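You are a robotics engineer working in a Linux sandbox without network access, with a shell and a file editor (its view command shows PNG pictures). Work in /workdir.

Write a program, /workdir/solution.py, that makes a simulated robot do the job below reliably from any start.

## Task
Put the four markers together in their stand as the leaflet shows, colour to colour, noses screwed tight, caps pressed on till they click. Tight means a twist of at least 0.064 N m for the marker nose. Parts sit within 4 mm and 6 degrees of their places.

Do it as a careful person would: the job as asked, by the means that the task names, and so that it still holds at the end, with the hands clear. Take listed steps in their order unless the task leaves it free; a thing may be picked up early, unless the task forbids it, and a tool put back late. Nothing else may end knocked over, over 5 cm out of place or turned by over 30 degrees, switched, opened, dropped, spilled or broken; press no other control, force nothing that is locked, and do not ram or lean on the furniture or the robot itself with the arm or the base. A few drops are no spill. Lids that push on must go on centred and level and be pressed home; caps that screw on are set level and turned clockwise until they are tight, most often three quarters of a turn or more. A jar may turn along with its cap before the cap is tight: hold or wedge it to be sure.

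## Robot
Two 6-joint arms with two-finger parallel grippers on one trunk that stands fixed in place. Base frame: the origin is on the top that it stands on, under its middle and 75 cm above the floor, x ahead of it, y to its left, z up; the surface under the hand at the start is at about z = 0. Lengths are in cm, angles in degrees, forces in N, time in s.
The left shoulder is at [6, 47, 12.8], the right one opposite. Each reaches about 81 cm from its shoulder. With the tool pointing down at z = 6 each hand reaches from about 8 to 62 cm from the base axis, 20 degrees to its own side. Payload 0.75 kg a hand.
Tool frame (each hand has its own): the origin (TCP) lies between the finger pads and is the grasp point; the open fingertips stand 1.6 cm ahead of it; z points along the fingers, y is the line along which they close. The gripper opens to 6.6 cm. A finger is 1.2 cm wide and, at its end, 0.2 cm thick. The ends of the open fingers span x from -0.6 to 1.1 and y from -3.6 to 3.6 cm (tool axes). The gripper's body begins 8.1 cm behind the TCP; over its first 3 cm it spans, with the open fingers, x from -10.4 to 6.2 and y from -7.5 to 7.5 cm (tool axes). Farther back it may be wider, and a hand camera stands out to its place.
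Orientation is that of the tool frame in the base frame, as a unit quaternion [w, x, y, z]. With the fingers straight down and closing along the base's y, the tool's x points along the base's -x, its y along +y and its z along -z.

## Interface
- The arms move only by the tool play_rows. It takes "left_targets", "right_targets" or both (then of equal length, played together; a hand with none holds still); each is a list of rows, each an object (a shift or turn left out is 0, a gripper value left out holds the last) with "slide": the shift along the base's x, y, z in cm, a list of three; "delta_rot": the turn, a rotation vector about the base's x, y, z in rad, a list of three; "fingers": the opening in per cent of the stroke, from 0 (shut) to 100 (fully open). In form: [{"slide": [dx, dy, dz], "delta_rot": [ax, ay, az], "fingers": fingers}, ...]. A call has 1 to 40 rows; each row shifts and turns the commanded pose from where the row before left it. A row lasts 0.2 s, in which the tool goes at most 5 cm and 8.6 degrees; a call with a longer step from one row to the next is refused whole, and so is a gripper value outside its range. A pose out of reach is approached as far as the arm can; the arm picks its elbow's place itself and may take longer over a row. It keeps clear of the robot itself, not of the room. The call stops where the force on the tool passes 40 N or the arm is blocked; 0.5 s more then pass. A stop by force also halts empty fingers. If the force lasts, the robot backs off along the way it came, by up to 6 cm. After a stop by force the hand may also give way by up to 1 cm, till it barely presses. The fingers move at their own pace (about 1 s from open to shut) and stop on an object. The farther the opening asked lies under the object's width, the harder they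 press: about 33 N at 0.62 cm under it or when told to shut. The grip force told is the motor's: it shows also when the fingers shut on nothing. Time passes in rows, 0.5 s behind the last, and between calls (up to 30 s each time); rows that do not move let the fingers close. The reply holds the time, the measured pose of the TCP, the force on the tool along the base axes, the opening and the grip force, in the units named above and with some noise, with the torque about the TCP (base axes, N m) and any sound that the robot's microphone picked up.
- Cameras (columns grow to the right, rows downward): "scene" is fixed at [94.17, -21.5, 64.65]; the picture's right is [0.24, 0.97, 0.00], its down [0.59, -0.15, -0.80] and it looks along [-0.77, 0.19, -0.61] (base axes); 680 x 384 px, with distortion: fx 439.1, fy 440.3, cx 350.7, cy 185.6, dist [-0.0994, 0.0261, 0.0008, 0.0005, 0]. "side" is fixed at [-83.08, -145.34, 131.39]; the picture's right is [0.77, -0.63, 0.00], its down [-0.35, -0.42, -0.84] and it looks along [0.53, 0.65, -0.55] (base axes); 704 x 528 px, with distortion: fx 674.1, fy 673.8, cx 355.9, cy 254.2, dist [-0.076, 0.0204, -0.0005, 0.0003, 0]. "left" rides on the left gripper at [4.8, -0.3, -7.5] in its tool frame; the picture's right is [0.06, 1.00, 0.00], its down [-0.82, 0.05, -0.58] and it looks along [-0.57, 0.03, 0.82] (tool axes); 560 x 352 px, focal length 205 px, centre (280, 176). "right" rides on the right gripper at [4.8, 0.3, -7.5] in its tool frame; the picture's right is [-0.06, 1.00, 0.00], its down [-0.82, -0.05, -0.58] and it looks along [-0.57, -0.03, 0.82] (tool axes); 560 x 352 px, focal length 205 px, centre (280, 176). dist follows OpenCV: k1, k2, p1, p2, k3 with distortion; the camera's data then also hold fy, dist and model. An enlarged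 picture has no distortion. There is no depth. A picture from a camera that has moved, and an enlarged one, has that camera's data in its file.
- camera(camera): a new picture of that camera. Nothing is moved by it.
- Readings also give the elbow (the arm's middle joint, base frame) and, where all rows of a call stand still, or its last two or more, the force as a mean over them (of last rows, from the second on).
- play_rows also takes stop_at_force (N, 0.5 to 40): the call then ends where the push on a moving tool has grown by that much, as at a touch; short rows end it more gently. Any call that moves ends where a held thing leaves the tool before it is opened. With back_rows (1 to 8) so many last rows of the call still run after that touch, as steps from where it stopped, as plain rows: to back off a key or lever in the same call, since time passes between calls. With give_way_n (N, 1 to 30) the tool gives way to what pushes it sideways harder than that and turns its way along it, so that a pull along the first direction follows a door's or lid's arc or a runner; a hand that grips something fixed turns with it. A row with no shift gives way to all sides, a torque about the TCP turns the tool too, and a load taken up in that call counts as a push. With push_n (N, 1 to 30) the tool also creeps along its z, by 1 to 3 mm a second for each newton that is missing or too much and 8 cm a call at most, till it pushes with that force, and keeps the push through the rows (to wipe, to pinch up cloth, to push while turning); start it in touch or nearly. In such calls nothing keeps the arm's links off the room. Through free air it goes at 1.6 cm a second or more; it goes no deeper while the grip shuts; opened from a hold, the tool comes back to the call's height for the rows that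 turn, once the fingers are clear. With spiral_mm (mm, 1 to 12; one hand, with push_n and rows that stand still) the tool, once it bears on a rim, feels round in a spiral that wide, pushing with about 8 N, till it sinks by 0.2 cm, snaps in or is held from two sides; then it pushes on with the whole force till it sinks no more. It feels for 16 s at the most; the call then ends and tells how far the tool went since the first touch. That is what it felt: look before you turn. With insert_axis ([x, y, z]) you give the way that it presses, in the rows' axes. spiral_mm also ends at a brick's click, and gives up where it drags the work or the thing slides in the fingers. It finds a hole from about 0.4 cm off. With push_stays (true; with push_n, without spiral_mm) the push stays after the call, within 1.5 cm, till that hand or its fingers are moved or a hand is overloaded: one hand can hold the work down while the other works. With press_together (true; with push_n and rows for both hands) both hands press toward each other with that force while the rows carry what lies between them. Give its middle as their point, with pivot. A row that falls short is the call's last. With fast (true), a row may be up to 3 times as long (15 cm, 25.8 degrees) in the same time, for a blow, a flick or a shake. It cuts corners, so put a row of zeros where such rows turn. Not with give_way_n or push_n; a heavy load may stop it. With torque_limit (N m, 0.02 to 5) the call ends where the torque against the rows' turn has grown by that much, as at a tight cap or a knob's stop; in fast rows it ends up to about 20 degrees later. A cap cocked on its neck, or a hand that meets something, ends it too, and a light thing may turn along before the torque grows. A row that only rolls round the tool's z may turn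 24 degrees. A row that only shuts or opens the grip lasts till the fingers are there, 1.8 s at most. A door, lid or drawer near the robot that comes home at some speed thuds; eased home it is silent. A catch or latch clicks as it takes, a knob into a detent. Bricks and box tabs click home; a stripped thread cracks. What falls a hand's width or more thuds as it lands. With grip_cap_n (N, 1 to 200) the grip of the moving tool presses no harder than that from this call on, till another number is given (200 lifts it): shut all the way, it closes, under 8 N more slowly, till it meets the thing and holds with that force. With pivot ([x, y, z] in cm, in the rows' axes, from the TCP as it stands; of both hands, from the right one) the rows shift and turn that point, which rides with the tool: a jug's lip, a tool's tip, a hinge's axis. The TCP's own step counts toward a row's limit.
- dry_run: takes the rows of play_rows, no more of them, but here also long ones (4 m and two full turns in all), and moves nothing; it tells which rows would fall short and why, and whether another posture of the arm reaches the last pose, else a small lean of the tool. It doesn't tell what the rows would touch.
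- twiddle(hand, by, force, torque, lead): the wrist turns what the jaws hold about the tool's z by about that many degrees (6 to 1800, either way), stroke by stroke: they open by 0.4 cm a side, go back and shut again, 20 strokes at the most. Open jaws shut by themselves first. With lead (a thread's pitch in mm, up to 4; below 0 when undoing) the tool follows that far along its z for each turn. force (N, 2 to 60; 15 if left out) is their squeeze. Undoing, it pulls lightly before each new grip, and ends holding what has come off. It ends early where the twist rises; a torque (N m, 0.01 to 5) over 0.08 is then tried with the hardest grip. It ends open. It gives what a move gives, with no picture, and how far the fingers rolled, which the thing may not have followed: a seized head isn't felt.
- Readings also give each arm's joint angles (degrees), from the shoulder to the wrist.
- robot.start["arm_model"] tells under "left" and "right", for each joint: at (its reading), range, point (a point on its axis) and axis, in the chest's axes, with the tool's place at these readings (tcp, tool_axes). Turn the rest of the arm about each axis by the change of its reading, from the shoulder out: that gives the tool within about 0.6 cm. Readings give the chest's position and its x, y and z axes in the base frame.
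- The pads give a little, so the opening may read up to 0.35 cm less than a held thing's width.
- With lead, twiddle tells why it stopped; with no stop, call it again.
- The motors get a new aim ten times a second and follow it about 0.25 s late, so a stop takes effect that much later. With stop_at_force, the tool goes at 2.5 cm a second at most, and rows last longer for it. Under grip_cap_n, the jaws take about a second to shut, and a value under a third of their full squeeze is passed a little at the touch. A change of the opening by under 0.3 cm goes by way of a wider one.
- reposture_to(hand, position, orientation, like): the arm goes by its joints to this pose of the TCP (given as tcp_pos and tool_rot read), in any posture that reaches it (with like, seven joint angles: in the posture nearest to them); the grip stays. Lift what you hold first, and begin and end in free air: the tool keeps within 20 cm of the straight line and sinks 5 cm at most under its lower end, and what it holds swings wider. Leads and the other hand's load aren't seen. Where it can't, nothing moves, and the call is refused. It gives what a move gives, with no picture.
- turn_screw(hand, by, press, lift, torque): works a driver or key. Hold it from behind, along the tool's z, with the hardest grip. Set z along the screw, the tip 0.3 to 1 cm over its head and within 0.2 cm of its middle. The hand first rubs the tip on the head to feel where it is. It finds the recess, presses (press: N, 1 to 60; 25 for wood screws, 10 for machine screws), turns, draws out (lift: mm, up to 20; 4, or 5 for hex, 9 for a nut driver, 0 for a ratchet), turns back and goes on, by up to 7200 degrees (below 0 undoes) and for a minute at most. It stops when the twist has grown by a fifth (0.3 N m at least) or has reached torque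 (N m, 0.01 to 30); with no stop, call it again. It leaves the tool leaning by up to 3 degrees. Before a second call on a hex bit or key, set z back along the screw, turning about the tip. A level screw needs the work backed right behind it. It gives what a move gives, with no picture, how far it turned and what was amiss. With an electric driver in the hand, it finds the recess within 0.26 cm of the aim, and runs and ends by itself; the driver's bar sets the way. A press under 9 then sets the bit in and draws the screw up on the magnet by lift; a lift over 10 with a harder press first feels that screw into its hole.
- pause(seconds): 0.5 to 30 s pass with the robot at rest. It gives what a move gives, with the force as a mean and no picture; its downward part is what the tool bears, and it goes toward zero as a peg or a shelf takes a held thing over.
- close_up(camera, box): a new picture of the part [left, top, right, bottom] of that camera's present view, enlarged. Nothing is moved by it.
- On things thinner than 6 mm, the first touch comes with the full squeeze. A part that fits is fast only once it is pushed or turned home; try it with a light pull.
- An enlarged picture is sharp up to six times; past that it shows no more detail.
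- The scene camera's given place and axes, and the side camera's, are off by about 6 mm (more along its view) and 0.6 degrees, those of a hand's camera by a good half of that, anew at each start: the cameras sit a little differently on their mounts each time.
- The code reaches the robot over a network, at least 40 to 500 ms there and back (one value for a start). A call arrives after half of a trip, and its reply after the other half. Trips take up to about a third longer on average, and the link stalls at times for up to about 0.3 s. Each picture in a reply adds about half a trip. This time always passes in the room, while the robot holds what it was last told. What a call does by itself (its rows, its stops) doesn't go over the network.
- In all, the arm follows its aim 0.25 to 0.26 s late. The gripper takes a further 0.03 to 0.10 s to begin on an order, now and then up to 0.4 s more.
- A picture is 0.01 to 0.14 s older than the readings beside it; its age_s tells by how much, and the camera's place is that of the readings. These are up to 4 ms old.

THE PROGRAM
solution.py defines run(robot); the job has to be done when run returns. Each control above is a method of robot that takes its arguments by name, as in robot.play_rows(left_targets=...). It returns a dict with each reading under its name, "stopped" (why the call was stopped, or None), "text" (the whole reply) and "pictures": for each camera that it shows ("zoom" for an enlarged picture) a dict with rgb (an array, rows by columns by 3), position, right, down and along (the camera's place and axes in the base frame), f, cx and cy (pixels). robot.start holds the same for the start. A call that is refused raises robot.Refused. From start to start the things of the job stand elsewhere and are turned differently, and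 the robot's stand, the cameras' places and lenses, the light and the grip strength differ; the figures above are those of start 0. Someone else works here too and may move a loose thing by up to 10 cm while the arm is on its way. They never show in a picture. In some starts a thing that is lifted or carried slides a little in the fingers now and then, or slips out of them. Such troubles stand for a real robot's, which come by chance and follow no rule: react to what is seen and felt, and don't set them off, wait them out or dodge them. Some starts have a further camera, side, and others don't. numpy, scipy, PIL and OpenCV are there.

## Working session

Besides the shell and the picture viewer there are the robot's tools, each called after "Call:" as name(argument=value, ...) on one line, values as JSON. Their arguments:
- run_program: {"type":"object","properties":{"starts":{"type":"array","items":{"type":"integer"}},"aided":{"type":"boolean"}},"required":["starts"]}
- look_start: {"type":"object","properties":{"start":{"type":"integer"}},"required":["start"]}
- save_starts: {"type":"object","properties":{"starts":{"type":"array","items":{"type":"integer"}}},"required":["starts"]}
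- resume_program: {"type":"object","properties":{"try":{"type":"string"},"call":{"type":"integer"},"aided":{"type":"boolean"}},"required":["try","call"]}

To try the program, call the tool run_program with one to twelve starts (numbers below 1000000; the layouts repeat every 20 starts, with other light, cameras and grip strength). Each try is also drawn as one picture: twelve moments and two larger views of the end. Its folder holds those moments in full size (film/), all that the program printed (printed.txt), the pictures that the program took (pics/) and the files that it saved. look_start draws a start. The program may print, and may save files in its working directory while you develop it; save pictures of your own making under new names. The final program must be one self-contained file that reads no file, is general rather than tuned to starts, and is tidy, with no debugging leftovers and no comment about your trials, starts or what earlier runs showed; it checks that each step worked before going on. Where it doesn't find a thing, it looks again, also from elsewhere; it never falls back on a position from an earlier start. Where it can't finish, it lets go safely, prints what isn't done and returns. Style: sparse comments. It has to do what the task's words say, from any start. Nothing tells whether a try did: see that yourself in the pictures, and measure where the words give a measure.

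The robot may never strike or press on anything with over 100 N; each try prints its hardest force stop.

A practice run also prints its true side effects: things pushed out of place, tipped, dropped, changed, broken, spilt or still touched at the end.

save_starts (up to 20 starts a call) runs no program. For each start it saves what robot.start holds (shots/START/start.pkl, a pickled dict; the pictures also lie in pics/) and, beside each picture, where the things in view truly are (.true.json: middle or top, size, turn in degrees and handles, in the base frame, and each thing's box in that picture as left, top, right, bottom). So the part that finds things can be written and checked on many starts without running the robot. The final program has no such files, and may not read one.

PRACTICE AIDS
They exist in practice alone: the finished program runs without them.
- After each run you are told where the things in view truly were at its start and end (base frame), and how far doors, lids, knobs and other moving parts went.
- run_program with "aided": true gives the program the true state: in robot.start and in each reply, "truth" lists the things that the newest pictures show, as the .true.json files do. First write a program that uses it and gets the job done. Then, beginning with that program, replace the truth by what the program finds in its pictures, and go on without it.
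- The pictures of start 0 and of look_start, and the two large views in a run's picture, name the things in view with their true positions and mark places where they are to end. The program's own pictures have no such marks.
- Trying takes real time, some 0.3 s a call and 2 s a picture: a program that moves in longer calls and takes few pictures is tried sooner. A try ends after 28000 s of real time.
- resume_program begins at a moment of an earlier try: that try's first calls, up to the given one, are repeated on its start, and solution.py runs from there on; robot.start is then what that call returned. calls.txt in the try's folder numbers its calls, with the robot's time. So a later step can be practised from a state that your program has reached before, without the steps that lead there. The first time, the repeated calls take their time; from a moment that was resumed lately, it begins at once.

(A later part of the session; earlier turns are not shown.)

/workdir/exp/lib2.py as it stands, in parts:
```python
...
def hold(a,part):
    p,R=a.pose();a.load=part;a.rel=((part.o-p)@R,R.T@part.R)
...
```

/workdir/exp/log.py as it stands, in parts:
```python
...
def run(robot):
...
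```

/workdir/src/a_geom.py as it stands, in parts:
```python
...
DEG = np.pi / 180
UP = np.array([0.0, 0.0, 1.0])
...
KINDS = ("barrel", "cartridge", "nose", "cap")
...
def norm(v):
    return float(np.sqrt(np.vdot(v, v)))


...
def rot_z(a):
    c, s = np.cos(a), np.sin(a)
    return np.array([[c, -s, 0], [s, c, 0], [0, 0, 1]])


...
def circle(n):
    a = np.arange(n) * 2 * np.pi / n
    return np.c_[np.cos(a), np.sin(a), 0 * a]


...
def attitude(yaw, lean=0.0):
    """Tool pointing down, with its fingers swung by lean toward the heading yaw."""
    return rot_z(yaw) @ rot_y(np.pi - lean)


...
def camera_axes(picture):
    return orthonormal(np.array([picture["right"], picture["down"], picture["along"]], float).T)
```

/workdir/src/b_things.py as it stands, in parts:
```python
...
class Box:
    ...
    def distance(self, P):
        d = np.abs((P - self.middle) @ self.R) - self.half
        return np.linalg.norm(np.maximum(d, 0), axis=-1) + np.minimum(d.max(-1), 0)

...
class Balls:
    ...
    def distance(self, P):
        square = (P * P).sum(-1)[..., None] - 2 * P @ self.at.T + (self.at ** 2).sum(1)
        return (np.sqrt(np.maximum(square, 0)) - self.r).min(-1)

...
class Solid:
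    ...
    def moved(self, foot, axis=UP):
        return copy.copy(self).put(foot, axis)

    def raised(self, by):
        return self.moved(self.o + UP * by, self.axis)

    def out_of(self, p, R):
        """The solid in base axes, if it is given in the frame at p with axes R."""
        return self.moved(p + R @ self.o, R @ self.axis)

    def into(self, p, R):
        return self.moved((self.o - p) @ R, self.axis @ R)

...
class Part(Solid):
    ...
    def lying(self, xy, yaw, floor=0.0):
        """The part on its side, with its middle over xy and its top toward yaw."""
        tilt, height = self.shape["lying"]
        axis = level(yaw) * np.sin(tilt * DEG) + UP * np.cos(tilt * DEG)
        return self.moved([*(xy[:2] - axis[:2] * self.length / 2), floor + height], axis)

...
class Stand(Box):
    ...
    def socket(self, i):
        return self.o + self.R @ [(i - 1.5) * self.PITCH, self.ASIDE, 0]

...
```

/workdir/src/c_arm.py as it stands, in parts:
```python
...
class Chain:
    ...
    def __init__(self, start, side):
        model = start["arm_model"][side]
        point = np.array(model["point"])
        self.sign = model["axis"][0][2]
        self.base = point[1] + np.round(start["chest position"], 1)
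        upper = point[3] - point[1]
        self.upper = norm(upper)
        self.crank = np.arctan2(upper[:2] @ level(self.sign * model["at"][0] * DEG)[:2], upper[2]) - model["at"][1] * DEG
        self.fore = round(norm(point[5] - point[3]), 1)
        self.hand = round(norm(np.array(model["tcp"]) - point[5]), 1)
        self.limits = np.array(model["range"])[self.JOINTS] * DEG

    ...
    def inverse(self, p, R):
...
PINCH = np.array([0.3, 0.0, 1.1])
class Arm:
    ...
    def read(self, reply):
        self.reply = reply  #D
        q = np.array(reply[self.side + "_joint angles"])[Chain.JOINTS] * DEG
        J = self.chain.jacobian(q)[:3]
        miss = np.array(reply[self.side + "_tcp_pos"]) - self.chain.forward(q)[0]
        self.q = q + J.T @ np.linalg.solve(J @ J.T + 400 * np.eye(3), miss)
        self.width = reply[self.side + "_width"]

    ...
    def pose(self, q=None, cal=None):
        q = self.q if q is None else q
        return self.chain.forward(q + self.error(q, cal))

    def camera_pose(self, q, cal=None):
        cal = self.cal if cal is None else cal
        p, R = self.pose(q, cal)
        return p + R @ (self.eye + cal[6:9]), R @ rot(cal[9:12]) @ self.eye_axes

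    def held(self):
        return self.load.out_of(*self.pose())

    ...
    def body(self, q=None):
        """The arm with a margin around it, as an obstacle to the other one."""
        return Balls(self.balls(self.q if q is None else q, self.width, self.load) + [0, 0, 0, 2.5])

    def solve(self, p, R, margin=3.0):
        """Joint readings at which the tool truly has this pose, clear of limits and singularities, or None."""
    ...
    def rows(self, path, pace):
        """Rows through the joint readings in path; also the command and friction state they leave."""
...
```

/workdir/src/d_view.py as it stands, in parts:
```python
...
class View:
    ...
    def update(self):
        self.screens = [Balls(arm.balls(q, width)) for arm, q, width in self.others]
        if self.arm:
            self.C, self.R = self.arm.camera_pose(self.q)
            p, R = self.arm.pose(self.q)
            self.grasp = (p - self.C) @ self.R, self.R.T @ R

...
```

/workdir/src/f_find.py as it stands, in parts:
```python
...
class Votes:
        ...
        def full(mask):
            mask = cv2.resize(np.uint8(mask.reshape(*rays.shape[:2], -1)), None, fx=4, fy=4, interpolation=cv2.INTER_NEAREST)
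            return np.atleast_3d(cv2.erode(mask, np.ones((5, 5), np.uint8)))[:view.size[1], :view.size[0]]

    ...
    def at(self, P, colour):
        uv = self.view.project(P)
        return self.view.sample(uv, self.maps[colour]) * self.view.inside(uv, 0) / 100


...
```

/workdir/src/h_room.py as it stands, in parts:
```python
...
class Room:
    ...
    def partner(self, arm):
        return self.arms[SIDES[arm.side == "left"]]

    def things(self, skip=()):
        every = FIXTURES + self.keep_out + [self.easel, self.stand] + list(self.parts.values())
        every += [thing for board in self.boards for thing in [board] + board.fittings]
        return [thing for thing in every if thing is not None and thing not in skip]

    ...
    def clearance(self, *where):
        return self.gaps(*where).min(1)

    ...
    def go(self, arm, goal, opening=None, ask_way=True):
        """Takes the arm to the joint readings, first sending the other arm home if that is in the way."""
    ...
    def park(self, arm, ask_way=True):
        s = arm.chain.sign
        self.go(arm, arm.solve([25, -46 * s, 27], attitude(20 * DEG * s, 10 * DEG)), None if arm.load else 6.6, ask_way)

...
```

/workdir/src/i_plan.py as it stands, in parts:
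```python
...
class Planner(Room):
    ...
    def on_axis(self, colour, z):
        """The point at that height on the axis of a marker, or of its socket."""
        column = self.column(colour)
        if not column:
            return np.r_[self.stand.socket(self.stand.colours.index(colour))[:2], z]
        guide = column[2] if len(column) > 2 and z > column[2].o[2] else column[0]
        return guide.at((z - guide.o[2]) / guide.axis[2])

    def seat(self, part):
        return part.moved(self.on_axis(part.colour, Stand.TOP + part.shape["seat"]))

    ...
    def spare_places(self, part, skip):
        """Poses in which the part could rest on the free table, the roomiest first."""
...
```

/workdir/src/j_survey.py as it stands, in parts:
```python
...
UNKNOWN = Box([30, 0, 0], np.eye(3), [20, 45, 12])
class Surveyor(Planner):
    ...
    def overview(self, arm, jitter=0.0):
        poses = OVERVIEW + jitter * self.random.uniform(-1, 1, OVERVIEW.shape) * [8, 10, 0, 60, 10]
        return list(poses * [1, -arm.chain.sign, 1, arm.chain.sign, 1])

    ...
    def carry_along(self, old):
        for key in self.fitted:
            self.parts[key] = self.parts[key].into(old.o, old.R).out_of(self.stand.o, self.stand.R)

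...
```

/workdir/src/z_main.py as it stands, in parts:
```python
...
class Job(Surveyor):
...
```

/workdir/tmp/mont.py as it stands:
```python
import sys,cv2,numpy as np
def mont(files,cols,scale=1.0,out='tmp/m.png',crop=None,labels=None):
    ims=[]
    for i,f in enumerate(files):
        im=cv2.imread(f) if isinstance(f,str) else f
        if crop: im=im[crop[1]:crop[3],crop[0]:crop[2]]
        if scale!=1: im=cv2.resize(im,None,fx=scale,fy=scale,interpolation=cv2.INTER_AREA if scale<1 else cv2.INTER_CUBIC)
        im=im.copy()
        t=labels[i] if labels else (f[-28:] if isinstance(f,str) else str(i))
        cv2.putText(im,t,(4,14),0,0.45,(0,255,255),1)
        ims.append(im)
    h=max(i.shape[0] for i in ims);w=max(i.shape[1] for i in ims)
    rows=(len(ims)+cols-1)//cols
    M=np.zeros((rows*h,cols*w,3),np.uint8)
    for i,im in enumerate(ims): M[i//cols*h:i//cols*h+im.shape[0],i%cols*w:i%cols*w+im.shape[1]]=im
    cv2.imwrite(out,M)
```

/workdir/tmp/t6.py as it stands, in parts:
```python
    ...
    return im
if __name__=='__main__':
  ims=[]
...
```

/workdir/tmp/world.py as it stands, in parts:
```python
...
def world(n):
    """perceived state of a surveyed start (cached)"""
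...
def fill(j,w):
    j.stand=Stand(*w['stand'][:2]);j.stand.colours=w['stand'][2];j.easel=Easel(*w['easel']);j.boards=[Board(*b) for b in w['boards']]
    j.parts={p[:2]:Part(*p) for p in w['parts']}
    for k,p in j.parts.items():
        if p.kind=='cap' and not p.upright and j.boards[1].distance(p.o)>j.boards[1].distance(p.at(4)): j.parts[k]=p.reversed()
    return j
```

```bash
cd /workdir && cat src/z_main.py exp/log.py
```

```text
# ---------------------------------------------------------------- the job

FULL_THREAD = 1100 * DEG
TIGHT = 0.09                                    # N m; the job asks for 0.064
DOWN = [0, 0, -1]


class Job(Surveyor):
    def __init__(self, robot):
        super().__init__(robot)
        self.done = set()
        self.tries = dict.fromkeys(itertools.product(KINDS, COLOURS), 0)
        self.trouble = None
        self.known_ends = []                    # lying caps whose open end is known

    # ------------------------------------------------------------ looking closely

    def follow_stand(self, views, others=()):
        """Fits the cameras and the stand to each other."""
        old = copy.copy(self.stand)
        cameras = [(view, stiffness(0.25, 0.35)) for view in views]
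        share, count, _ = refine(cameras, [(self.stand, ON_TABLE)], (14, 10, 7, 5, 3, 3), self.screens() + list(others))
        note("  stand", np.round(share, 2), count, self.stand.o - old.o)  #D
        if share[0] < 0.5:
            self.stand = old
            raise Trouble("the stand is not where it was")
        self.carry_along(old)

    def sight(self, arm, part):
        """The part as the hand's camera finds it from close by, in the arm's own reckoning."""
        view = self.look(arm.side, part.at(0.6 * part.length), 18 if part.key in self.fitted else part.length + 6)
        seen, agree = copy.copy(part), 1
        leeway = stiffness([0.3, 0.3, 0.02], 0.5) if part.upright else stiffness([0.3, 0.3, 0.03], [0.7, 0.7, 5])
        if part.key in self.fitted:
            self.follow_stand([view])
            part = self.parts[part.key]
            seen, leeway = copy.copy(part), stiffness([0.15, 0.15, 0.05], 0.5)
        elif not (part.tall and part.upright):
            votes = [self.votes(view, [part])]
            floor = part.o[2] - (0 if part.upright else part.shape["lying"][1])
            seen = place_part(votes, part, part.middle, floor, None if part.upright else [heading(part.axis)])
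            agree = judge(votes, seen)[1]
        share = refine([(view, None)], [(seen, leeway)], (10, 7, 5, 3, 3, 3), self.things([part]))[0][0]
        note(" sight", part, seen.middle - part.middle, seen.axis, "share %.2f agree %.2f" % (share, agree))  #D
        if share < 0.4 or agree < 0.4 or norm(seen.middle - part.middle) > 1.5:
            raise Trouble("the %s is not where it was" % part)
        return seen.into(*view.tool).out_of(*arm.pose())

    def find_open_end(self, cap):
        """A lying cap the right way round: its open end shows dark, and failing that it is the one nearer the board."""
        ends, hollow = [cap, cap.reversed()], []
        for end in ends:
            eye, q = self.viewpoint(self.arms.values(), end.o, end.at(np.array([-0.1, -0.5])),
                                    lambda yaw: (wrap(yaw - heading(end.axis)) / (18 * DEG)) ** 2, skip=[cap], near=16)
            if eye:
                self.go(eye, q, 6.6)
                view = self.look(eye.side, cap.middle, 10)
                floor = cap.o[2] - cap.shape["lying"][1]
                seen = place_part([self.votes(view, [cap])], end, end.middle, floor, [heading(end.axis)])
                refine([(view, None)], [(seen, stiffness([0.3, 0.3, 0.15], [0.7, 0.7, 5]))], (8, 6, 4, 3, 3), self.things([cap]))
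                dark, shown = hollowness(view, seen, self.things([cap]))
                note(" end", end.o, dark, shown)  #D
            hollow.append(dark - 0.3 if eye and shown else 0)
        near = [min([board.distance(end.o) for board in self.boards], default=0) for end in ends]
        return ends[int(hollow[1] - hollow[0] + 0.1 * np.sign(near[0] - near[1]) > 0)]

    def measure(self, arm, eye):
        """Looks at the load over its mouth with both hands' cameras; returns where the arm has to take it."""
        held = arm.held()
        mouth = self.mouth(held)
        own = self.look(arm.side, held.at(0.5), 14)
        side = self.look(eye.side, (held.at(3) + mouth.o * [1, 1, 0] + UP) / 2, max(held.o[2] + 5, 16))
        self.follow_stand([own, side], [held])
        cameras = [(own, stiffness(0.15, 0.3)), (side, stiffness(0.15, 0.3))]
        column = [(self.stand, None)] + [(part, stiffness(0.06, 1.0)) for part in self.column(held.colour)]
        others = [part for part in self.screens() if part not in self.column(held.colour)]
        if len(column) > 1:
            refine(cameras, column, (7, 5, 4, 3), others + [held])
        p, R = own.tool
        votes = [self.votes(own), self.votes(side)]
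        seen = match_held(votes, arm.load.out_of(p, R), p, R)
        leeway = stiffness([0.2, 0.06, 0.2], [0.7, 2, 2], R, seen.axis * grip_height(arm.load))
        shares = refine(cameras, [(seen, leeway)] + column, (10, 8, 6, 4, 3, 3), others)[0]
        note("  align", np.round(shares, 2), "agree %.2f" % judge(votes, seen)[1], "slid", seen.into(*own.tool).o - arm.load.o, "tilt", seen.axis[:2] / DEG, "miss", seen.o - self.mouth(held).o, "tool", own.tool[0] - arm.pose()[0])  #D
        if shares[0] < 0.35:
            raise Trouble("the %s is not in the fingers as it should be" % held)
        arm.load = seen.into(*own.tool)
        held = arm.held()
        return held.moved(held.o + self.mouth(held).o - seen.o, turn_to(seen.axis, UP) @ held.axis)

    def inspect(self, part, eye=None):
        """Checks from the side that the part is on its marker; notes its pose and returns its height over its seat."""
        middle = self.on_axis(part.colour, part.at(part.length)[2] / 2 + 1)
        if eye is None:
            eye, q = self.viewpoint(self.arms.values(), middle, part.at(np.linspace(0.3, 1, 4) * part.length),
                                    lambda yaw: 0, skip=self.column(part.colour) + [part, self.stand])
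            self.go(eye or self.arms["left"], q, 6.6)
        view = self.look(eye.side, middle, part.at(part.length)[2] + 6)
        self.fitted.discard(part.key)
        self.parts.pop(part.key, None)
        self.follow_stand([view], [part])
        guesses = [self.seat(part).raised(dz) for dz in np.arange(-0.3, 2.5, 0.1)]
        votes = [self.votes(view)]
        seen = self.seat(part) if part.kind == "cartridge" else guesses[likeliest(votes, guesses)]
        share = refine([(view, None)], [(seen, stiffness([0.06, 0.06, 0.25], 1.0))], (8, 6, 4, 3, 3), self.screens() + [self.stand])[0][0]
        note(" inspect", part, seen.o - self.seat(part).o, seen.axis[:2] / DEG, "share %.2f agree %.2f" % (share, judge(votes, seen)[1]))  #D
        if share < 0.35:
            raise Trouble("the %s is not on its marker" % part)
        height = seen.o[2] - self.seat(part).o[2]
        self.parts[part.key] = seen
        self.fitted.add(part.key)
        return height

    # ------------------------------------------------------------ taking and leaving

    def approach(self, arm, part, load, spin):
        """Looks at the part from close by and brings the open fingers around it; returns it as seen."""
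        p, R = tool_pose(load, part, spin)
        back = standoff(load)
        path = [arm.solve(p + away, R, margin=1.0) for away in (-back * R[:, 2], 0, 3.5 * UP)]
        self.make_room(arm, [q for q in path if q is not None])
        self.go(arm, path[0], opening_for(part))
        seen = self.sight(arm, part)
        p, R = tool_pose(load, seen if not part.upright else seen.moved(seen.at(grip_height(load)) - grip_height(load) * UP), spin)
        arm.settle(p - (back - 1.8) * R[:, 2], R, 0.1, onward=R[:, 2])
        if not arm.slide(p, R, pace=0.8, rest=1) or not arm.is_at(p, R, 0.35, onward=R[:, 2]):
            raise Trouble("the fingers did not get around the %s" % part)
        note(" at grip", (arm.pose()[0] - p) @ R)  #D
        return seen

    @staticmethod
    def pinch(arm, part):
        if not -0.4 < arm.grip(0) - 2 * part.radius < 0.25:
            raise Trouble("the fingers did not close on the %s" % part)

    def pick(self, part, arm, load, spin):
        note("pick", part, part.middle, arm.side, "lean %.0f spin %.0f" % (np.arctan2(-load.axis[0], -load.axis[2]) / DEG, spin / DEG))  #D
        seen = self.approach(arm, part, load, spin)
        self.pinch(arm, part)
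        del self.parts[part.key]
        arm.load = seen.into(*arm.pose())
        arm.load.o[1] -= arm.load.at(grip_height(arm.load))[1]
        if not arm.slide(arm.pose()[0] + 3.5 * UP, pace=1.2):
            raise Trouble("the %s did not come free" % part)

    @staticmethod
    def let_go(arm, load):
        arm.load = None
        arm.grip(opening_for(load) - 0.2)
        arm.resync()
        p, R = arm.pose()
        arm.slide(p - standoff(load) * R[:, 2], pace=1.5)

    @staticmethod
    def sink(arm, z, force, pace):
        """Lowers the load's foot to the height z or until it bears on something; returns by how much it is short."""
        for _ in range(3):
            short = arm.held().o[2] - z
            if short < 0.1:
                break
            free = arm.slide(arm.pose()[0] - short * UP, pace=pace, free=False, stop_at_force=force)
            if arm.clicked or not free and arm.held().o[2] - z > short - 0.25:
                break
        note("  sink", "short %.2f" % (arm.held().o[2] - z), arm.stopped, arm.clicked, arm.reply[arm.side + "_force"])  #D
        return arm.held().o[2] - z

    def put_down(self, arm, rest, spin):
        note("put down", rest, rest.middle, rest.axis)  #D
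        load, arm.clicked = arm.load, False
        p, R = tool_pose(load, rest, spin)
        self.make_room(arm, [arm.solve(p + 3.5 * UP, R, margin=1.0)])
        self.go(arm, arm.solve(p + 3.5 * UP, R, margin=1.0))
        arm.settle(p + 1.5 * UP, R, 0.3)
        self.sink(arm, rest.o[2] - 0.4, 4, 0.15)
        self.let_go(arm, load)
        self.parts[load.key] = rest
        self.known_ends.append(rest)

    def put_aside(self, arm):
        """Sets the load down on the free table, if possible where it can be taken up better."""
        held = arm.held()
        detour = self.detour(held, [(0, arm, arm.load, 0)])
        if detour:
            return self.put_down(arm, *detour[2:])
        for rest in self.spare_places(held, []):
            way = self.best_spin(arm, arm.load, rest, 3.5)
            if way:
                return self.put_down(arm, rest, way[1])
        raise Trouble("there is no place to set the %s down" % held)

    def fetch(self, key):
        """Takes the part up so that it can go into the stand, if need be by way of a spare place."""
        if key not in self.parts:
            raise Trouble("the %s %s was not found" % key[::-1])
        part = self.parts[key]
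        if part.kind == "cap" and not part.upright and part not in self.known_ends:
            part = self.parts[key] = self.find_open_end(part)
        for last in (False, False, True):
            part = self.parts[key]
            grips = self.grips(part)
            direct = self.direct(grips, [part])
            limit = direct[0] - 3 if direct else np.inf
            detour = self.detour(part, grips, limit) if grips and limit > 7 and not last else None
            if direct and not detour:
                self.pick(part, *direct[1:])
                return direct[1]
            if not detour:
                break
            _, (_, arm, load, spin), rest, spin_there = detour
            self.pick(part, arm, load, spin)
            self.put_down(arm, rest, spin_there)
        raise Trouble("no hand can take the %s to the stand" % part)

    # ------------------------------------------------------------ putting in

    @staticmethod
    def enter(arm, goal, tolerance):
        """Steers the load's foot down through the goal; False if it bore on the rim."""
        for attempt in range(6):
            miss = goal - arm.held().o
            for _ in range(5):
                if miss[2] < -0.42:
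                    arm.nudge(0.8 * miss, [min(0.35, -miss[2] - 0.2)])
                    miss = goal - arm.held().o
            note("   over", miss * 10)  #D
            if norm(miss[:2]) < tolerance + 0.01 * attempt or attempt == 5:
                break
            arm.nudge(0.8 * miss, [-(1.7 + miss[2]) / 2] * 2 + [0.35] * 2)
        arm.nudge(np.zeros(3), [0.12] * max(int((0.65 - miss[2]) / 0.12), 2), stop_at_force=4)
        note("   enter", (goal - arm.held().o) * 10, arm.stopped, arm.reply[arm.side + "_force"])  #D
        return goal[2] - arm.held().o[2] > 0.25

    def drive_home(self, arm, aim):
        """Takes the load from its mouth down to where it is let go; False if it sticks on the way."""
        load = arm.load
        z = aim.o[2] + self.release(load).o[2] - self.mouth(load).o[2]
        if load.kind == "nose":
            return self.sink(arm, z + 0.3, 4, 0.12) < 0.85
        if load.kind != "cap":
            return self.sink(arm, z - 0.05, 6, 0.4) < 0.55
        if self.sink(arm, z - 0.2, 5, 0.15) > 1.2:
            return False
        self.press(arm)
        return True

    @staticmethod
    def press(arm):
        for push in (9, 14, 20):
            arm.play([{} for _ in range(8)], push_n=push, insert_axis=DOWN)
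            note("  press", push, arm.clicked)  #D
            if arm.clicked:
                break

    def insert(self, arm):
        """Puts the load into or onto its marker and lets go; returns the arm that watched."""
        way = self.way_in(arm, arm.load)
        if way is None:
            self.put_aside(arm)
            return self.insert(self.fetch(self.known_ends[-1].key))
        spin, eye, aim, gap = way[1], self.partner(arm), self.mouth(arm.load), self.first_hover(arm.load)
        note("insert", aim, aim.o, "spin %.0f" % (spin / DEG))  #D
        busy = [arm.solve(*tool_pose(arm.load, at, spin), margin=1.0) for at in (aim.raised(gap), aim, self.release(arm.load))]
        busy = [q for q in busy if q is not None]
        shown = (aim.at(np.array([-1, 0.1, HOVER + 0.3]))[:, None] + 1.2 * circle(4)).reshape(-1, 3)
        _, q = self.viewpoint([eye], aim.o, shown, lambda yaw: 4 * np.cos(yaw - spin) ** 2, busy, self.column(aim.colour) + [self.stand])
        self.go(arm, busy[0])
        self.go(eye, q, 6.6, ask_way=False)
        arm.clicked, bumps = False, 0
        for _ in range(9):
            arm.settle(*tool_pose(arm.load, aim.raised(gap), spin), 0.15 if gap == HOVER else 0.5, tip=arm.load.o)
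            low, gap, aim = gap == HOVER, HOVER, self.measure(arm, eye)
            held = arm.held()
            if not low or angle(held.axis, aim.axis) > (2 + bumps / 2) * DEG or norm((held.o - aim.o)[:2]) > 0.4:
                continue
            feel = 0.07 * (bumps > 1) * level(2.2 * bumps)
            if self.enter(arm, aim.o + feel, 0.12 if held.kind == "cap" else 0.05) and self.drive_home(arm, aim):
                self.let_go(arm, arm.load)
                return eye
            arm.slide(arm.pose()[0] + UP * (aim.o[2] + HOVER + 0.5 - arm.held().o[2]), pace=1.0)
            bumps += 1
            if held.kind == "cap" and bumps == 2:
                arm.load = arm.load.reversed()
                raise Trouble("the %s is the wrong way up" % held)
        raise Trouble("the %s does not go in" % arm.load)

    # ------------------------------------------------------------ screwing

    @staticmethod
    def swing(arm, centre, by, step, **options):
        """Turns the hand clockwise about the upright through centre; returns how far it got."""
        p, R = arm.pose()
        if R[2, 2] < -0.99:
            arm.roll(by, step, **options)
        else:
            turns = [rot_z(-a) for a in np.linspace(0, by, int(abs(by) / (min(step, 7.5) * DEG)) + 2)[1:]]
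            path = [arm.solve(centre + turn @ (p - centre), turn @ R, margin=0.5) for turn in turns]
            arm.follow(list(itertools.takewhile(lambda q: q is not None, path)), free=not options, **options)
        return by / 2 + wrap(heading(R[:, 1]) - heading(arm.pose()[1][:, 1]) - by / 2)

    def screw(self, nose, push):
        """Runs the nose down its thread and tightens it; True if the twist rose to the limit twice."""
        arm, load, first, last = self.strokes(nose)
        spin = (first + last) / 2
        note("screw", nose, arm.side, "lean %.0f" % (np.arctan2(-load.axis[0], -load.axis[2]) / DEG), first / DEG, last / DEG)  #D
        sweep = [arm.solve(*tool_pose(load, nose, a), margin=1.0) for a in np.linspace(first, last, 9)]
        self.make_room(arm, [q for q in sweep if q is not None])
        high = nose.o[2] - self.seat(nose).o[2]
        seen = self.approach(arm, nose, load, spin)
        seen = seen.moved(seen.at(1.7) - 1.7 * UP)
        needed = (FULL_THREAD + 100 * DEG) * np.clip(high / 0.5, 0, 1) * (high > 0.2)
        turned, stops, tightening = 0.0, 0, 0
        while stops < 2 and tightening < 7:
            running = turned < needed
            span = min(first - last, max(needed - turned, 120 * DEG) if running else 100 * DEG)
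            start, at = (first + last + span) / 2, seen.raised(-high * min(turned / max(needed, 0.1), 1))
            self.swing(arm, at.o, spin - start, 23)
            if not arm.is_at(*tool_pose(load, at, start), 0.12):
                arm.settle(*tool_pose(load, at, start), 0.1, tries=2)
            self.pinch(arm, nose)
            force = dict(push_n=8 if running else push, insert_axis=DOWN)
            arm.play([{} for _ in range(3)], **force)
            arm.resync()
            step = 15 if running else 6
            gone = self.swing(arm, at.o, span, step, torque_limit=0.1 if running else TIGHT, **force)
            stopped = "torque" in (arm.stopped or "") and span - gone > 1.5 * step * DEG
            note("  stroke", force["push_n"], "%.0f of %.0f" % (gone / DEG, span / DEG), stopped, "w %.2f" % arm.width, load.out_of(*arm.pose()).o - at.o, (arm.stopped or "")[:60])  #D
            arm.grip(opening_for(nose))
            arm.resync()
            spin, turned = start - gone, needed if stopped and running else turned + max(gone, 20 * DEG)
            stops, tightening = stops + (stopped and not running), tightening + (not running)
        self.let_go(arm, load)
        return stops == 2

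    # ------------------------------------------------------------ the steps in their order

    def install(self, key):
        kind, colour = key
        part = Part(kind, colour)
        if key in self.fitted:
            height = self.inspect(self.parts[key])
        else:
            holder = [arm for arm in self.arms.values() if arm.load and arm.load.key == key]
            eye = self.insert(holder[0] if holder else self.fetch(key))
            height = self.inspect(self.seat(part), eye)
        if kind == "nose":
            tight = self.screw(self.parts[key], 16 + 2 * min(self.tries[key], 2))
            height = self.inspect(self.parts[key])
            if not tight:
                raise Trouble("the %s is not tight" % part)
        if kind == "cap" and height > 0.25:
            cap = self.parts[key]
            grips = self.grips(cap, self.column(colour))
            if grips:
                _, arm, load, spin = grips[0]
                self.pinch(arm, self.approach(arm, cap, load, spin))
                arm.clicked = False
                self.press(arm)
                self.let_go(arm, load)
                height = self.inspect(cap)
        if height > 0.35:
            raise Trouble("the %s stands %.1f cm too high" % (part, height))
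        self.done.add(key)

    def next_task(self):
        """The leaflet's order: all barrels, all cartridges, all noses, all caps; the far markers first."""
        for arm in self.arms.values():
            if arm.load and self.tries[arm.load.key] < 5:
                return arm.load.key
        for before, kind in zip((None,) + KINDS, KINDS):
            ready = [colour for colour in COLOURS if (kind, colour) not in self.done and self.tries[kind, colour] < 5
                     and (before is None or (before, colour) in self.done)]
            if ready:
                return kind, min(ready, key=lambda colour: (self.tries[kind, colour] // 2, -self.arms["left"].reach(self.on_axis(colour, 0))))
        return None

    def withdraw(self, arm):
        """Takes the hand out of whatever it was doing, and home."""
        arm.play([{}, {}])
        p, R = arm.pose()
        if arm.load:
            held = arm.held()
            over = norm((held.o - self.mouth(held).o)[:2]) < 1.5
            path = arm.line(p + UP * (max(self.mouth(held).o[2] + 2 - held.o[2], 1) if over else 3), step=1.0)
        else:
            arm.grip(max(arm.width, 4.0))
            path = arm.line(p - 6 * R[:, 2], step=1.0) if p[2] < 20 else None
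        if path:
            arm.follow(path, 1.0)
        if arm.load and self.tries[arm.load.key] >= 3:
            self.put_aside(arm)
        self.park(arm)

    def attempt(self, step, *arguments):
        try:
            step(*arguments)
            return True
        except (Trouble, self.robot.Refused) as trouble:
            note("TROUBLE", trouble)  #D
            self.trouble = trouble
            return False

    def clear_hands(self):
        for arm in sorted(self.arms.values(), key=lambda arm: arm.pose()[0][2] - 20 * bool(arm.load)):
            if not self.attempt(self.withdraw, arm):
                self.attempt(self.withdraw, arm)

    def work(self):
        self.first_survey()
        while key := self.next_task():
            if not self.attempt(self.install, key):
                print("%s %s: %s" % (key[1], key[0], self.trouble))
                self.tries[key] += 1
                self.clear_hands()
                self.attempt(self.survey)


def run(robot):
    job = Job(robot)
    watch(job)  #D
    if not job.attempt(job.work):
        print("stopped:", job.trouble)
    job.clear_hands()
    left = ["%s %s" % key[::-1] for key in job.tries if key not in job.done]
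    print("not done: " + ", ".join(left) if left else "all four markers are assembled")

import pickle, time, traceback
np.set_printoptions(precision=2, suppress=True, linewidth=250)
DEV=dict(job=None,clock=0,calls=0,log=[],lines=[],truth=None)
def note(*a):
    DEV['lines'].append('%6.1f #%d p%d '%(DEV['clock'],DEV['calls'],len(DEV['log'])-1)+' '.join(map(str,a)))
def watch(job): DEV['job']=job
def _state(j):
    st=j.stand
    return dict(arms={k:dict(q=a.q.copy(),width=a.width,cal=a.cal.copy(),load=a.load and (a.load.kind,a.load.colour,a.load.o.copy(),a.load.axis.copy())) for k,a in j.arms.items()},
        stand=st and (st.o.copy(),heading(st.R[:,0]),list(st.colours)),parts=[(*k,v.o.copy(),v.axis.copy()) for k,v in j.parts.items()],fitted=set(j.fitted),
        easel=(j.easel.o.copy(),heading(j.easel.R[:,0])),boards=[(b.middle,heading(b.R[:,0]),b.rails) for b in j.boards],tables=j.tables,backdrop=j.backdrop)
class Spy:
    def __init__(s, robot): s.r=robot; s.start=robot.start; s.Refused=robot.Refused
    def play_rows(s, **k):
        DEV['calls']+=1;r=s.r.play_rows(**k); DEV['clock']=r['clock']
        h=[l for l in r['text'].split('\n') if 'heard' in l or 'out of reach' in l]
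        if h or r['stopped'] and not('stop_at_force' in k or 'torque_limit' in k): note('    !',h,r['stopped'])
        return r
    def keep(s, r, cam, name):
        DEV['calls']+=1;p=dict(r['pictures'][name]); p['rgb']=cv2.imencode('.jpg',p['rgb'],[cv2.IMWRITE_JPEG_QUALITY,93])[1]
        DEV['log'].append(dict(cam=cam,pic=p,clock=DEV['clock'],call=DEV['calls'],truth=r.get('truth'),**_state(DEV['job'])))
        return r
    def camera(s, camera): return s.keep(s.r.camera(camera=camera), camera, camera)
    def close_up(s, camera, box): return s.keep(s.r.close_up(camera=camera, box=box), camera, 'zoom')
_look=Room.look
def _look2(self,*a,**k):
    v=_look(self,*a,**k);v.entry=DEV['log'][-1];return v
Room.look=_look2
_refine=refine
def refine(views,bodies,reaches,others=()):
    r=_refine(views,bodies,reaches,others)
    for v,_ in views:
        if hasattr(v,'entry'): v.entry['fit']=(v.C.copy(),v.R.copy(),[(b.kind,b.colour,b.o.copy(),b.axis.copy()) for b,_ in bodies if isinstance(b,Part)],DEV['job'].stand and (DEV['job'].stand.o.copy(),heading(DEV['job'].stand.R[:,0])))
    return r
_run=run
def run(robot):
    t0=time.time()
    try: _run(Spy(robot))
    except Exception: note(traceback.format_exc());print(traceback.format_exc()[-600:])
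    finally:
        print('clock %.0f cpu %.0f real %.0f pics %d'%(DEV['clock'],time.process_time(),time.time()-t0,len(DEV['log'])))
        open('notes.txt','w').write('\n'.join(DEV['lines'])+'\n')
        st=dict(robot.start);st['pictures']={k:{**p,'rgb':np.zeros(p['rgb'].shape,np.uint8)} for k,p in st['pictures'].items()}
        pickle.dump((st,DEV['log']),open('log.pkl','wb'))
```

```bash
cd /workdir && cat tmp/dev.py tmp/fake.py tmp/world.py; cat tmp/q1.py
```

```text
import pickle,types,glob,sys,time,json,os
sys.path.insert(0,'/workdir/tmp')
from mont import mont
for f in sorted(glob.glob('/workdir/src/[a-z]_*.py')): exec(compile(open(f).read(),f,'exec'))
np.set_printoptions(precision=2,suppress=True,linewidth=190)
def draw(view,bodies,scale=1,col=(0,255,255),gain=1.0,things=()):
    im=cv2.resize(np.clip(view.img[...,::-1]*gain,0,255).astype(np.uint8),None,fx=scale,fy=scale,interpolation=cv2.INTER_CUBIC)
    for b in bodies:
        P=b.outline(view.C)[0];uv=view.project(P);ok=view.inside(uv);P,uv=P[ok],uv[ok]
        if not len(P): continue
        fm=~view.sees(P,[o for o in list(bodies)+list(things) if o is not b])
        for u,m in zip(uv,fm):
            u=tuple(int(x) for x in ((u+.5)*scale-.5).round())
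            if scale>1.5: cv2.circle(im,u,1,(255,0,255) if m else col,-1)
            else: im[u[1],u[0]]=(255,0,255) if m else col
    return im
def truths(s):
    seen={}
    for f in glob.glob(f'/workdir/shots/{s%20}/pics/*.true.json'):
        for t in json.load(open(f))['things']: seen[(t['name'],tuple(t['centre']))]=t
    return list(seen.values())
class Stub:
    class Refused(Exception): pass
    def __init__(s,start): s.start=start
def unpack(e):
    p=dict(e['pic']);p['rgb']=cv2.imdecode(p['rgb'],1);return p
def setarms(j,e,cal=True):
    for k,a in j.arms.items():
        d=e['arms'][k];a.q=d['q'].copy();a.width=d['width']
        if cal: a.cal=d['cal'].copy()
        a.load=d['load'] and Part(*d['load'])
def survey(n,run='017'):
    start,log=pickle.load(open(f'/workdir/runs/{run}_start{n}/log.pkl','rb'))
    j=Room(Stub(start));V=[]
    for e in log:
        setarms(j,e);V.append(View(unpack(e),j.arms,e['cam']))
    f=f'/workdir/tmp/cal_{run}_{n}.pkl'
    if os.path.exists(f):
        cl,cr,o,R=pickle.load(open(f,'rb'));j.arms['left'].cal=cl;j.arms['right'].cal=cr;j.stand=Stand(o,heading(R[:,0]))
    else:
        j.stand=st=find_stand(V[0],FIXTURES) or find_stand(V[1],FIXTURES)
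        for spread in(8,1):
            S=[sight_stand(v,st,spread) for v in V[2:]];S=[x for x in S if x]
            calibrate(j.arms,st,S)
            for v in V:v.update()
        pickle.dump((j.arms['left'].cal,j.arms['right'].cal,st.o,st.R),open(f,'wb'))
    for v in V:v.update()
    j.truth=start['truth']
    return j,V
STARTS=[100,101,103,104,106,108,110,112,114,117,118,119]
def note(*a): print(*a)
# kinematic stand-in for checking motions offline
from dev import *
class Fake:
    class Refused(Exception): pass
    def __init__(s,n):
        s.start=pickle.load(open(f'/workdir/shots/{n}/start.pkl','rb'));s.ch={k:Chain(s.start,k) for k in SIDES}
        s.q={k:np.array(s.start[k+'_joint angles'])[Chain.JOINTS]*DEG for k in SIDES};s.w={k:6.6 for k in SIDES};s.clock=0;s.hold={k:0 for k in SIDES}
    def play_rows(s,**k):
        side='left' if 'left_targets' in k else 'right';p,R=s.ch[side].forward(s.q[side])
        for r in k[side+'_targets']:
            assert norm(r.get('slide',[0]))<=5 and norm(r.get('delta_rot',[0]))<=24*DEG
            p=p+r.get('slide',0);R=rot(r.get('delta_rot',[0,0,0]))@R;s.clock+=.2
            if 'fingers' in r: s.w[side]=max(r['fingers']*.066,s.hold[side])
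            q=s.ch[side].inverse(p,R);assert q is not None;s.q[side]=q
        s.clock+=.8;o=dict(stopped=None,text='',clock=s.clock)
        for d in SIDES:
            o[d+'_joint angles']=np.insert(s.q[d],2,0)/DEG;o[d+'_tcp_pos']=s.ch[d].forward(s.q[d])[0];o[d+'_width']=s.w[d]
        return o
from fake import *
NAME={'marker barrel':'barrel','ink cartridge':'cartridge','marker nose':'nose','nib cap':'cap'}
def world(n):
    """perceived state of a surveyed start (cached)"""
    f=f'/workdir/tmp/world_{n}.pkl'
    if not os.path.exists(f):
        j,V=survey(n);st=j.stand
        for v in V[:2]: refine([(v,stiffness(.8,.8))],[(st,None)],(6,4,3,2,2),FIXTURES)
        V=V[:1]+V[2:];G=table_grid(2,0,(10,-38),(44,14)).reshape(-1,3)
        tables={cam:np.median(np.vstack([v.sample(v.project(G[v.sees(G,FIXTURES+[st])])) for v in V if v.camera==cam]),0) for cam in('scene','left','right')}
        grid,top=mosaic(V,tables,.8,FIXTURES+[st]);ea=find_easel(grid,top,V,FIXTURES+[st]);B=find_boards(grid,top);bd=find_backdrop(grid,top)
        st.colours=ring_colours(V,tables,st);votes=[Votes(v,tables[v.camera],FIXTURES+[st,ea],bd) for v in V]
        F=find_in_rack(votes,B[0]);print([round(judge(votes,p)[1],2) for p in F])
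        for v,p in itertools.product(votes,F): v.explain(p.hull(.4),p.colour)
        for c in COLOURS: F+=find_loose(votes,c,[k for k in KINDS if not any(p.key==(k,c) for p in F)],B)
        pickle.dump(dict(stand=(st.o,heading(st.R[:,0]),st.colours),easel=(ea.o,heading(ea.R[:,0])),boards=[(b.middle,heading(b.R[:,0]),b.rails) for b in B],parts=[(p.kind,p.colour,p.o,p.axis) for p in F]),open(f,'wb'))
    return pickle.load(open(f,'rb'))
def fill(j,w):
    j.stand=Stand(*w['stand'][:2]);j.stand.colours=w['stand'][2];j.easel=Easel(*w['easel']);j.boards=[Board(*b) for b in w['boards']]
    j.parts={p[:2]:Part(*p) for p in w['parts']}
    for k,p in j.parts.items():
        if p.kind=='cap' and not p.upright and j.boards[1].distance(p.o)>j.boards[1].distance(p.at(4)): j.parts[k]=p.reversed()
    return j
from world import *
for n in [int(a) for a in sys.argv[1:]] or STARTS:
    j=fill(Planner(Fake(n%20)),world(n));t0=time.process_time();out=[]
    for kind in KINDS:
        txt=''
        for c in sorted(COLOURS,key=lambda c:-j.arms['left'].reach(j.on_axis(c,0))):
            p=j.parts[kind,c];G=j.grips(p);d=j.direct(G,[p])
            lean=lambda l:np.arctan2(-l.axis[0],-l.axis[2])/DEG
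            txt+=' | %s%s '%(c[:3],'' if p.upright else '_')+('%s%.0f c%.1f'%(d[1].side[0],lean(d[2]),d[0]) if d else 'none g%d'%len(G))
            if not d or d[0]>9:
                e=G and j.detour(p,G);txt+=' via '+('%s%.0f %s%s c%.1f'%(e[1][1].side[0],lean(e[1][2]),e[2].middle[:2].round(),'' if e[2].upright else '_',e[0]) if e else 'NONE')
            j.parts[kind,c]=j.seat(p);j.fitted.add((kind,c))
            if kind=='nose':
                a,l,s0,s1=j.strokes(j.parts[kind,c]);txt+=' S%s%.0f/%.0f'%(a.side[0],lean(l),(s0-s1)/DEG)
        out.append(txt)
    print(n,'cpu %.0f'%(time.process_time()-t0),*out,sep='\n  ',flush=True)
```

```bash
cd /workdir && cat > tmp/sim.py <<'EOF'
# crude offline stand-in with painted pictures, to exercise the code paths
from world import *
exec(compile(open('/workdir/exp/log.py').read(),'log.py','exec'))
RGB=dict(red=(190,35,35),green=(30,140,60),blue=(35,65,190),black=(28,28,30))
class Sim(Fake):
    def __init__(s,n,events=()):
        super().__init__(n%20);w=world(n);s.true=fill(Planner(s),w);s.P=s.true.parts;s.held={};s.turn={};s.events=list(events);s.npick=0
        for k,p in list(s.P.items()):
            if p.upright: s.P[k]=p.moved(p.o)
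        s.arms=s.true.arms
    def sync(s):
        for k,a in s.arms.items():
            a.q=s.q[k];a.width=s.w[k]
            if k in s.held: s.P[s.held[k].key]=s.held[k].out_of(*a.pose())
    def play_rows(s,**k):
        side='left' if 'left_targets' in k else 'right';rows=k[side+'_targets'];a=s.arms[side];stopped=None;text=''
        assert 1<=len(rows)<=40;json.dumps(k)
        if any(r.get('fingers',1)==0 for r in rows):
            p,R=a.pose();near=[x for x in s.P.values() if x.distance(p+R@PINCH)<0.1]
            near=[x for x in near if not(x.key in s.true.fitted and x.kind in KINDS[:2])]
            near.sort(key=lambda x:-KINDS.index(x.kind))
            if near:
                s.hold[side]=2*near[0].radius-.08
                if near[0].key not in s.true.fitted: s.held[side]=near[0].into(p,R);s.npick+=1
                s.touch=near[0]
        if any(r.get('fingers',0)*.066>s.hold[side]>0 for r in rows):
            s.hold[side]=0
            if side in s.held:
                x=s.P[s.held.pop(side).key];seat=s.true.seat(x)
                if norm((x.o-seat.o)[:2])<.5: 
                    print('   SIM fitted',x,x.o-seat.o);s.P[x.key]=seat.raised(.65*(x.kind=='nose'));s.true.fitted.add(x.key)
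                else: print('   SIM left',x,x.o,x.axis)
        if 'torque_limit' in k and s.hold[side]:
            x=s.touch;t=s.turn.get(x.key,0);by=sum(norm(r.get('delta_rot',[0])) for r in rows)
            if t+by>1100*DEG: rows=rows[:max(1,int(len(rows)*(1100*DEG-t)/by))];stopped='the torque grew'
            s.turn[x.key]=t=min(t+by,1100*DEG);s.P[x.key]=s.true.seat(x).raised(.65*(1-t/(1100*DEG)))
        o=super().play_rows(**{side+'_targets':rows});s.sync()
        if side in s.held:
            x=s.P[s.held[side].key];seat=s.true.seat(x)
            low=seat.o[2]+.65*(x.kind=='nose') if norm((x.o-seat.o)[:2])<.5 else 0 if x.upright else x.shape['lying'][1]
            if x.o[2]<low-.03:
                p,R=a.pose();s.q[side]=a.chain.inverse(p+UP*(low-x.o[2]),R);s.sync();o=super().play_rows(**{side+'_targets':[{}]});stopped='force';text='heard: snap'*(x.kind=='cap')
            if ('slip',s.npick) in s.events and x.o[2]>8:
                s.events.remove(('slip',s.npick));s.held.pop(side);s.hold[side]=s.w[side]=0;s.P[x.key]=x.lying(next(s.true.spare_places(x,[x])).o,1.0);o=super().play_rows(**{side+'_targets':[{}]});stopped='left the tool';print('   SIM slip',x,s.P[x.key].middle)
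            if ('stand',s.npick) in s.events:
                s.events.remove(('stand',s.npick));old=copy.copy(s.true.stand);s.true.stand.o=old.o+[-2,3,0];s.true.stand.R=rot_z(.1)@old.R;s.true.carry_along(old);print('   SIM stand moved')
        o.update(stopped=stopped,text=text,left_force=[0,0,0],right_force=[0,0,0]);return o
    def close_up(s,camera,box): return {'pictures':{'zoom':s.render(camera,box)}}
    def camera(s,camera): return {'pictures':{camera:s.render(camera)}}
    def render(s,cam,box=None):
        p=dict(s.start['pictures'][cam]);h,w=p['rgb'].shape[:2];p['dist']=None;p.pop('fy',None)
        if box:
            assert box[0]>=0 and box[1]>=0 and box[2]<=w and box[3]<=h,box
            z=w/(box[2]-box[0]);p['f']*=z;p['cx']=(p['cx']-box[0])*z;p['cy']=(p['cy']-box[1])*z
        if cam in s.arms:
            a=s.arms[cam];C,R=a.camera_pose(a.q);p.update(position=C+a.eye_shift,right=R[:,0],down=R[:,1],along=R[:,2])
        else: C,R=np.array(p['position']),camera_axes(p)
        S=2;im=np.full((h*S,w*S,3),150,np.uint8)
        def poly(P,col):
            Y=(np.asarray(P)-C)@R;Y=Y[Y[:,2]>1]
            if len(Y)>2: cv2.fillConvexPoly(im,cv2.convexHull(np.int32(np.clip((Y[:,:2]/Y[:,2:]*p['f']+[p['cx'],p['cy']])*S-.5,-2e4,2e4)*16)),col,cv2.LINE_AA,4)
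        def grid(o,Rb,half,n=12): return o+np.array(list(itertools.product(*[np.linspace(-x,x,n if x>3 else 2) for x in half])))@Rb.T
        T=s.true;poly(grid(T.easel.o+14.85*T.easel.R[:,0],T.easel.R,[14.85,21,0]),(235,235,235))
        for b in T.boards: poly(grid(b.middle+.8*UP,b.R,[12,7,0]),(130,105,75) if b.rails else (185,165,125))
        st=T.stand;poly(grid(st.middle,st.R,st.half),(170,170,175));poly(grid(st.o,st.R,[13.5,4,0]),(215,215,220))
        for i,c in enumerate(st.colours): poly(st.socket(i)+2.17*circle(40),RGB[c]);poly(st.socket(i)+1.25*circle(40),(90,90,90))
        def order(x): return (-round(norm((x.middle-C)[:2]) if x.key not in T.fitted else norm((T.on_axis(x.colour,0)-C)[:2]),3),KINDS.index(x.kind))
        for x in sorted(s.P.values(),key=order):
            lo=0
            if x.key in T.fitted and x.kind in KINDS[:2]: lo=2.95 if x.kind=='barrel' else 9.1
            hs=np.unique(np.clip(np.r_[x.h,np.ravel(x.shape['white'])],lo,99));segs=list(zip(hs,hs[1:]))
            if (C-x.middle)@x.axis<0: segs=segs[::-1]
            for h0,h1 in segs:
                ring=lambda h,k=1:x.at(h)+k*np.interp(h,x.h,x.r)*circle(28)@x.R.T
                col=(245,245,245) if any(a<(h0+h1)/2<b for a,b in x.shape['white']) else RGB[x.colour]
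                poly(np.vstack([ring(h0),ring(h1)]),col)
            if x.kind=='cap' and (C-x.o)@x.axis<0: poly(ring(0,.85),tuple(int(v*.3) for v in RGB[x.colour]))
            if x.kind=='barrel' and (C-x.at(9.5))@x.axis>0: poly(ring(9.5,.8),(120,120,120))
        p['rgb']=cv2.resize(im,(w,h),interpolation=cv2.INTER_AREA);return p
if __name__=='__main__':
    os.chdir('/workdir/tmp');s=Sim(int(sys.argv[1]),[(a.split(':')[0],int(a.split(':')[1])) for a in sys.argv[2:]]);run(s)
EOF
timeout 560 python3 tmp/sim.py 100; head -c 6000 tmp/notes.txt
```

```text
Traceback (most recent call last):
  File "log.py", line 39, in run
    x=s.P[s.held[side].key];seat=s.true.seat(x)
    ^^^^^^^^^^^^^
  File "/workdir/src/z_main.py", line 421, in run
    watch(job)  #D
    ^^^^^
NameError: name 'watch' is not defined

clock 0 cpu 1 real 0 pics 0
   0.0 #0 p-1 Traceback (most recent call last):
  File "log.py", line 39, in run
    x=s.P[s.held[side].key];seat=s.true.seat(x)
    ^^^^^^^^^^^^^
  File "/workdir/src/z_main.py", line 421, in run
    watch(job)  #D
    ^^^^^
NameError: name 'watch' is not defined
```

```bash
cd /workdir && sed -i "s|^exec(compile(open('/workdir/exp/log.py').read(),'log.py','exec'))|import dev;exec(compile(open('/workdir/exp/log.py').read(),'/workdir/exp/log.py','exec'),dev.__dict__)|; s|;run(s)$|;dev.run(s)|" tmp/sim.py && timeout 560 python3 tmp/sim.py 100; head -c 6000 tmp/notes.txt
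```

```text
green barrel: no free way for the right arm
rkdir/src/j_survey.py", line 99, in locate_stand
    share = refine([(view, None) for view in views], [(guess, ON_TABLE)], (10, 7, 5, 3, 3), self.screens())[0][0]
            ~~~~~~^^^^^^^^^^^^^^^^^^^^^^^^^^^^^^^^^^^^^^^^^^^^^^^^^^^^^^^^^^^^^^^^^^^^^^^^^^^^^^^^^^^^^^^^^
  File "/workdir/exp/log.py", line 32, in refine
    r=_refine(views,bodies,reaches,others)
  File "/workdir/src/e_fit.py", line 49, in refine
    prior[-len(views):, -len(views):] = np.eye(len(views)) / 0.2 ** 2
    ~~~~~^^^^^^^^^^^^^^^^^^^^^^^^^^^^
ValueError: could not broadcast input array from shape (0,0) into shape (6,6)

clock 58 cpu 21 real 18 pics 10
  31.0 #17 p6 calibration [3.5 1.6 1.2 3.3 1.9 1. ] [27.27  2.96  3.7 ]
  31.0 #18 p7 stand [27.27  2.96  3.7 ] -93.60487152057368 1.0
  31.0 #18 p7 stock [51.93  4.08  0.7 ] [array([32.8, 25.6,  0. ]), array([ 33.2, -21.2,   0. ])] [] [('green cap', [47.2, -19.3, 1.2])]
  31.0 #18 p7 pick green barrel [30.2  29.1   5.55] left lean 15 spin 330
  33.2 #20 p8  sight green barrel [ 0.32 -0.06  0.03] [0.02 0.   1.  ] share 0.85 agree 1.00
  40.6 #24 p8  at grip [ 0.05  0.   -0.03]
  43.0 #26 p8 insert green barrel [27.25 -6.96  3.7 ] spin 285
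  46.8 #27 p8 TROUBLE no free way for the right arm
  58.4 #35 p9 Traceback (most recent call last):
  File "/workdir/exp/log.py", line 39, in run
    try: _run(Spy(robot))
         ~~~~^^^^^^^^^^^^
  File "/workdir/src/z_main.py", line 422, in run
    if not job.attempt(job.work):
           ~~~~~~~~~~~^^^^^^^^^^
  File "/workdir/src/z_main.py", line 397, in attempt
    step(*arguments)
    ~~~~^^^^^^^^^^^^
  File "/workdir/src/z_main.py", line 416, in work
    self.attempt(self.survey)
    ~~~~~~~~~~~~^^^^^^^^^^^^^
  File "/workdir/src/z_main.py", line 397, in attempt
    step(*arguments)
    ~~~~^^^^^^^^^^^^
  File "/workdir/src/j_survey.py", line 82, in survey
    if self.locate_stand(views, scene) and self.take_stock([scene] + views):
       ~~~~~~~~~~~~~~~~~^^^^^^^^^^^^^^
  File "/workdir/src/j_survey.py", line 99, in locate_stand
    share = refine([(view, None) for view in views], [(guess, ON_TABLE)], (10, 7, 5, 3, 3), self.screens())[0][0]
            ~~~~~~^^^^^^^^^^^^^^^^^^^^^^^^^^^^^^^^^^^^^^^^^^^^^^^^^^^^^^^^^^^^^^^^^^^^^^^^^^^^^^^^^^^^^^^^^
  File "/workdir/exp/log.py", line 32, in refine
    r=_refine(views,bodies,reaches,others)
  File "/workdir/src/e_fit.py", line 49, in refine
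    prior[-len(views):, -len(views):] = np.eye(len(views)) / 0.2 ** 2
    ~~~~~^^^^^^^^^^^^^^^^^^^^^^^^^^^^
ValueError: could not broadcast input array from shape (0,0) into shape (6,6)
```

```bash
cd /workdir && cat > tmp/d1.py <<'EOF'
from sim import *
s=Sim(100);j=dev.Job(s);j.keep_out=[UNKNOWN]
for a in j.arms.values(): j.park(a)
for arm in j.arms.values():
  for x,y,z,yaw,lean in j.overview(arm):
    q=arm.solve([x,y,z],attitude(yaw*DEG,lean*DEG))
    print(arm.side,x,y,z,yaw,lean,None if q is None else (q/DEG).round(), q is not None and [round(j.clearance(arm,[q],6.6,[t])[0],1) for t in j.things()+[j.partner(arm).body()]])
    if q is not None:
        try: j.go(arm,q,6.6)
        except Trouble as e: print(e)
EOF
timeout 100 python3 tmp/d1.py; grep -n "def survey" -A25 exp/*.py | head -80; ls exp
```

```text
left 25.0 -44.0 27.0 -5.0 10.0 None False
left 30.0 -40.0 25.0 -75.0 15.0 None False
left 40.0 -24.0 26.0 -10.0 15.0 None False
left 28.0 -27.0 26.0 5.0 10.0 None False
left 17.0 -22.0 27.0 -10.0 10.0 None False
left 22.0 -24.0 26.0 -145.0 0.0 None False
right 25.0 44.0 27.0 5.0 10.0 None False
right 30.0 40.0 25.0 75.0 15.0 None False
right 40.0 24.0 26.0 10.0 15.0 None False
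right 28.0 27.0 26.0 -5.0 10.0 None False
right 17.0 22.0 27.0 10.0 10.0 None False
right 22.0 24.0 26.0 145.0 0.0 None False
common.py
e1.py
e2.py
e3.py
e4.py
e5.py
e6.py
e7.py
lib2.py
log.py
s1.py
```

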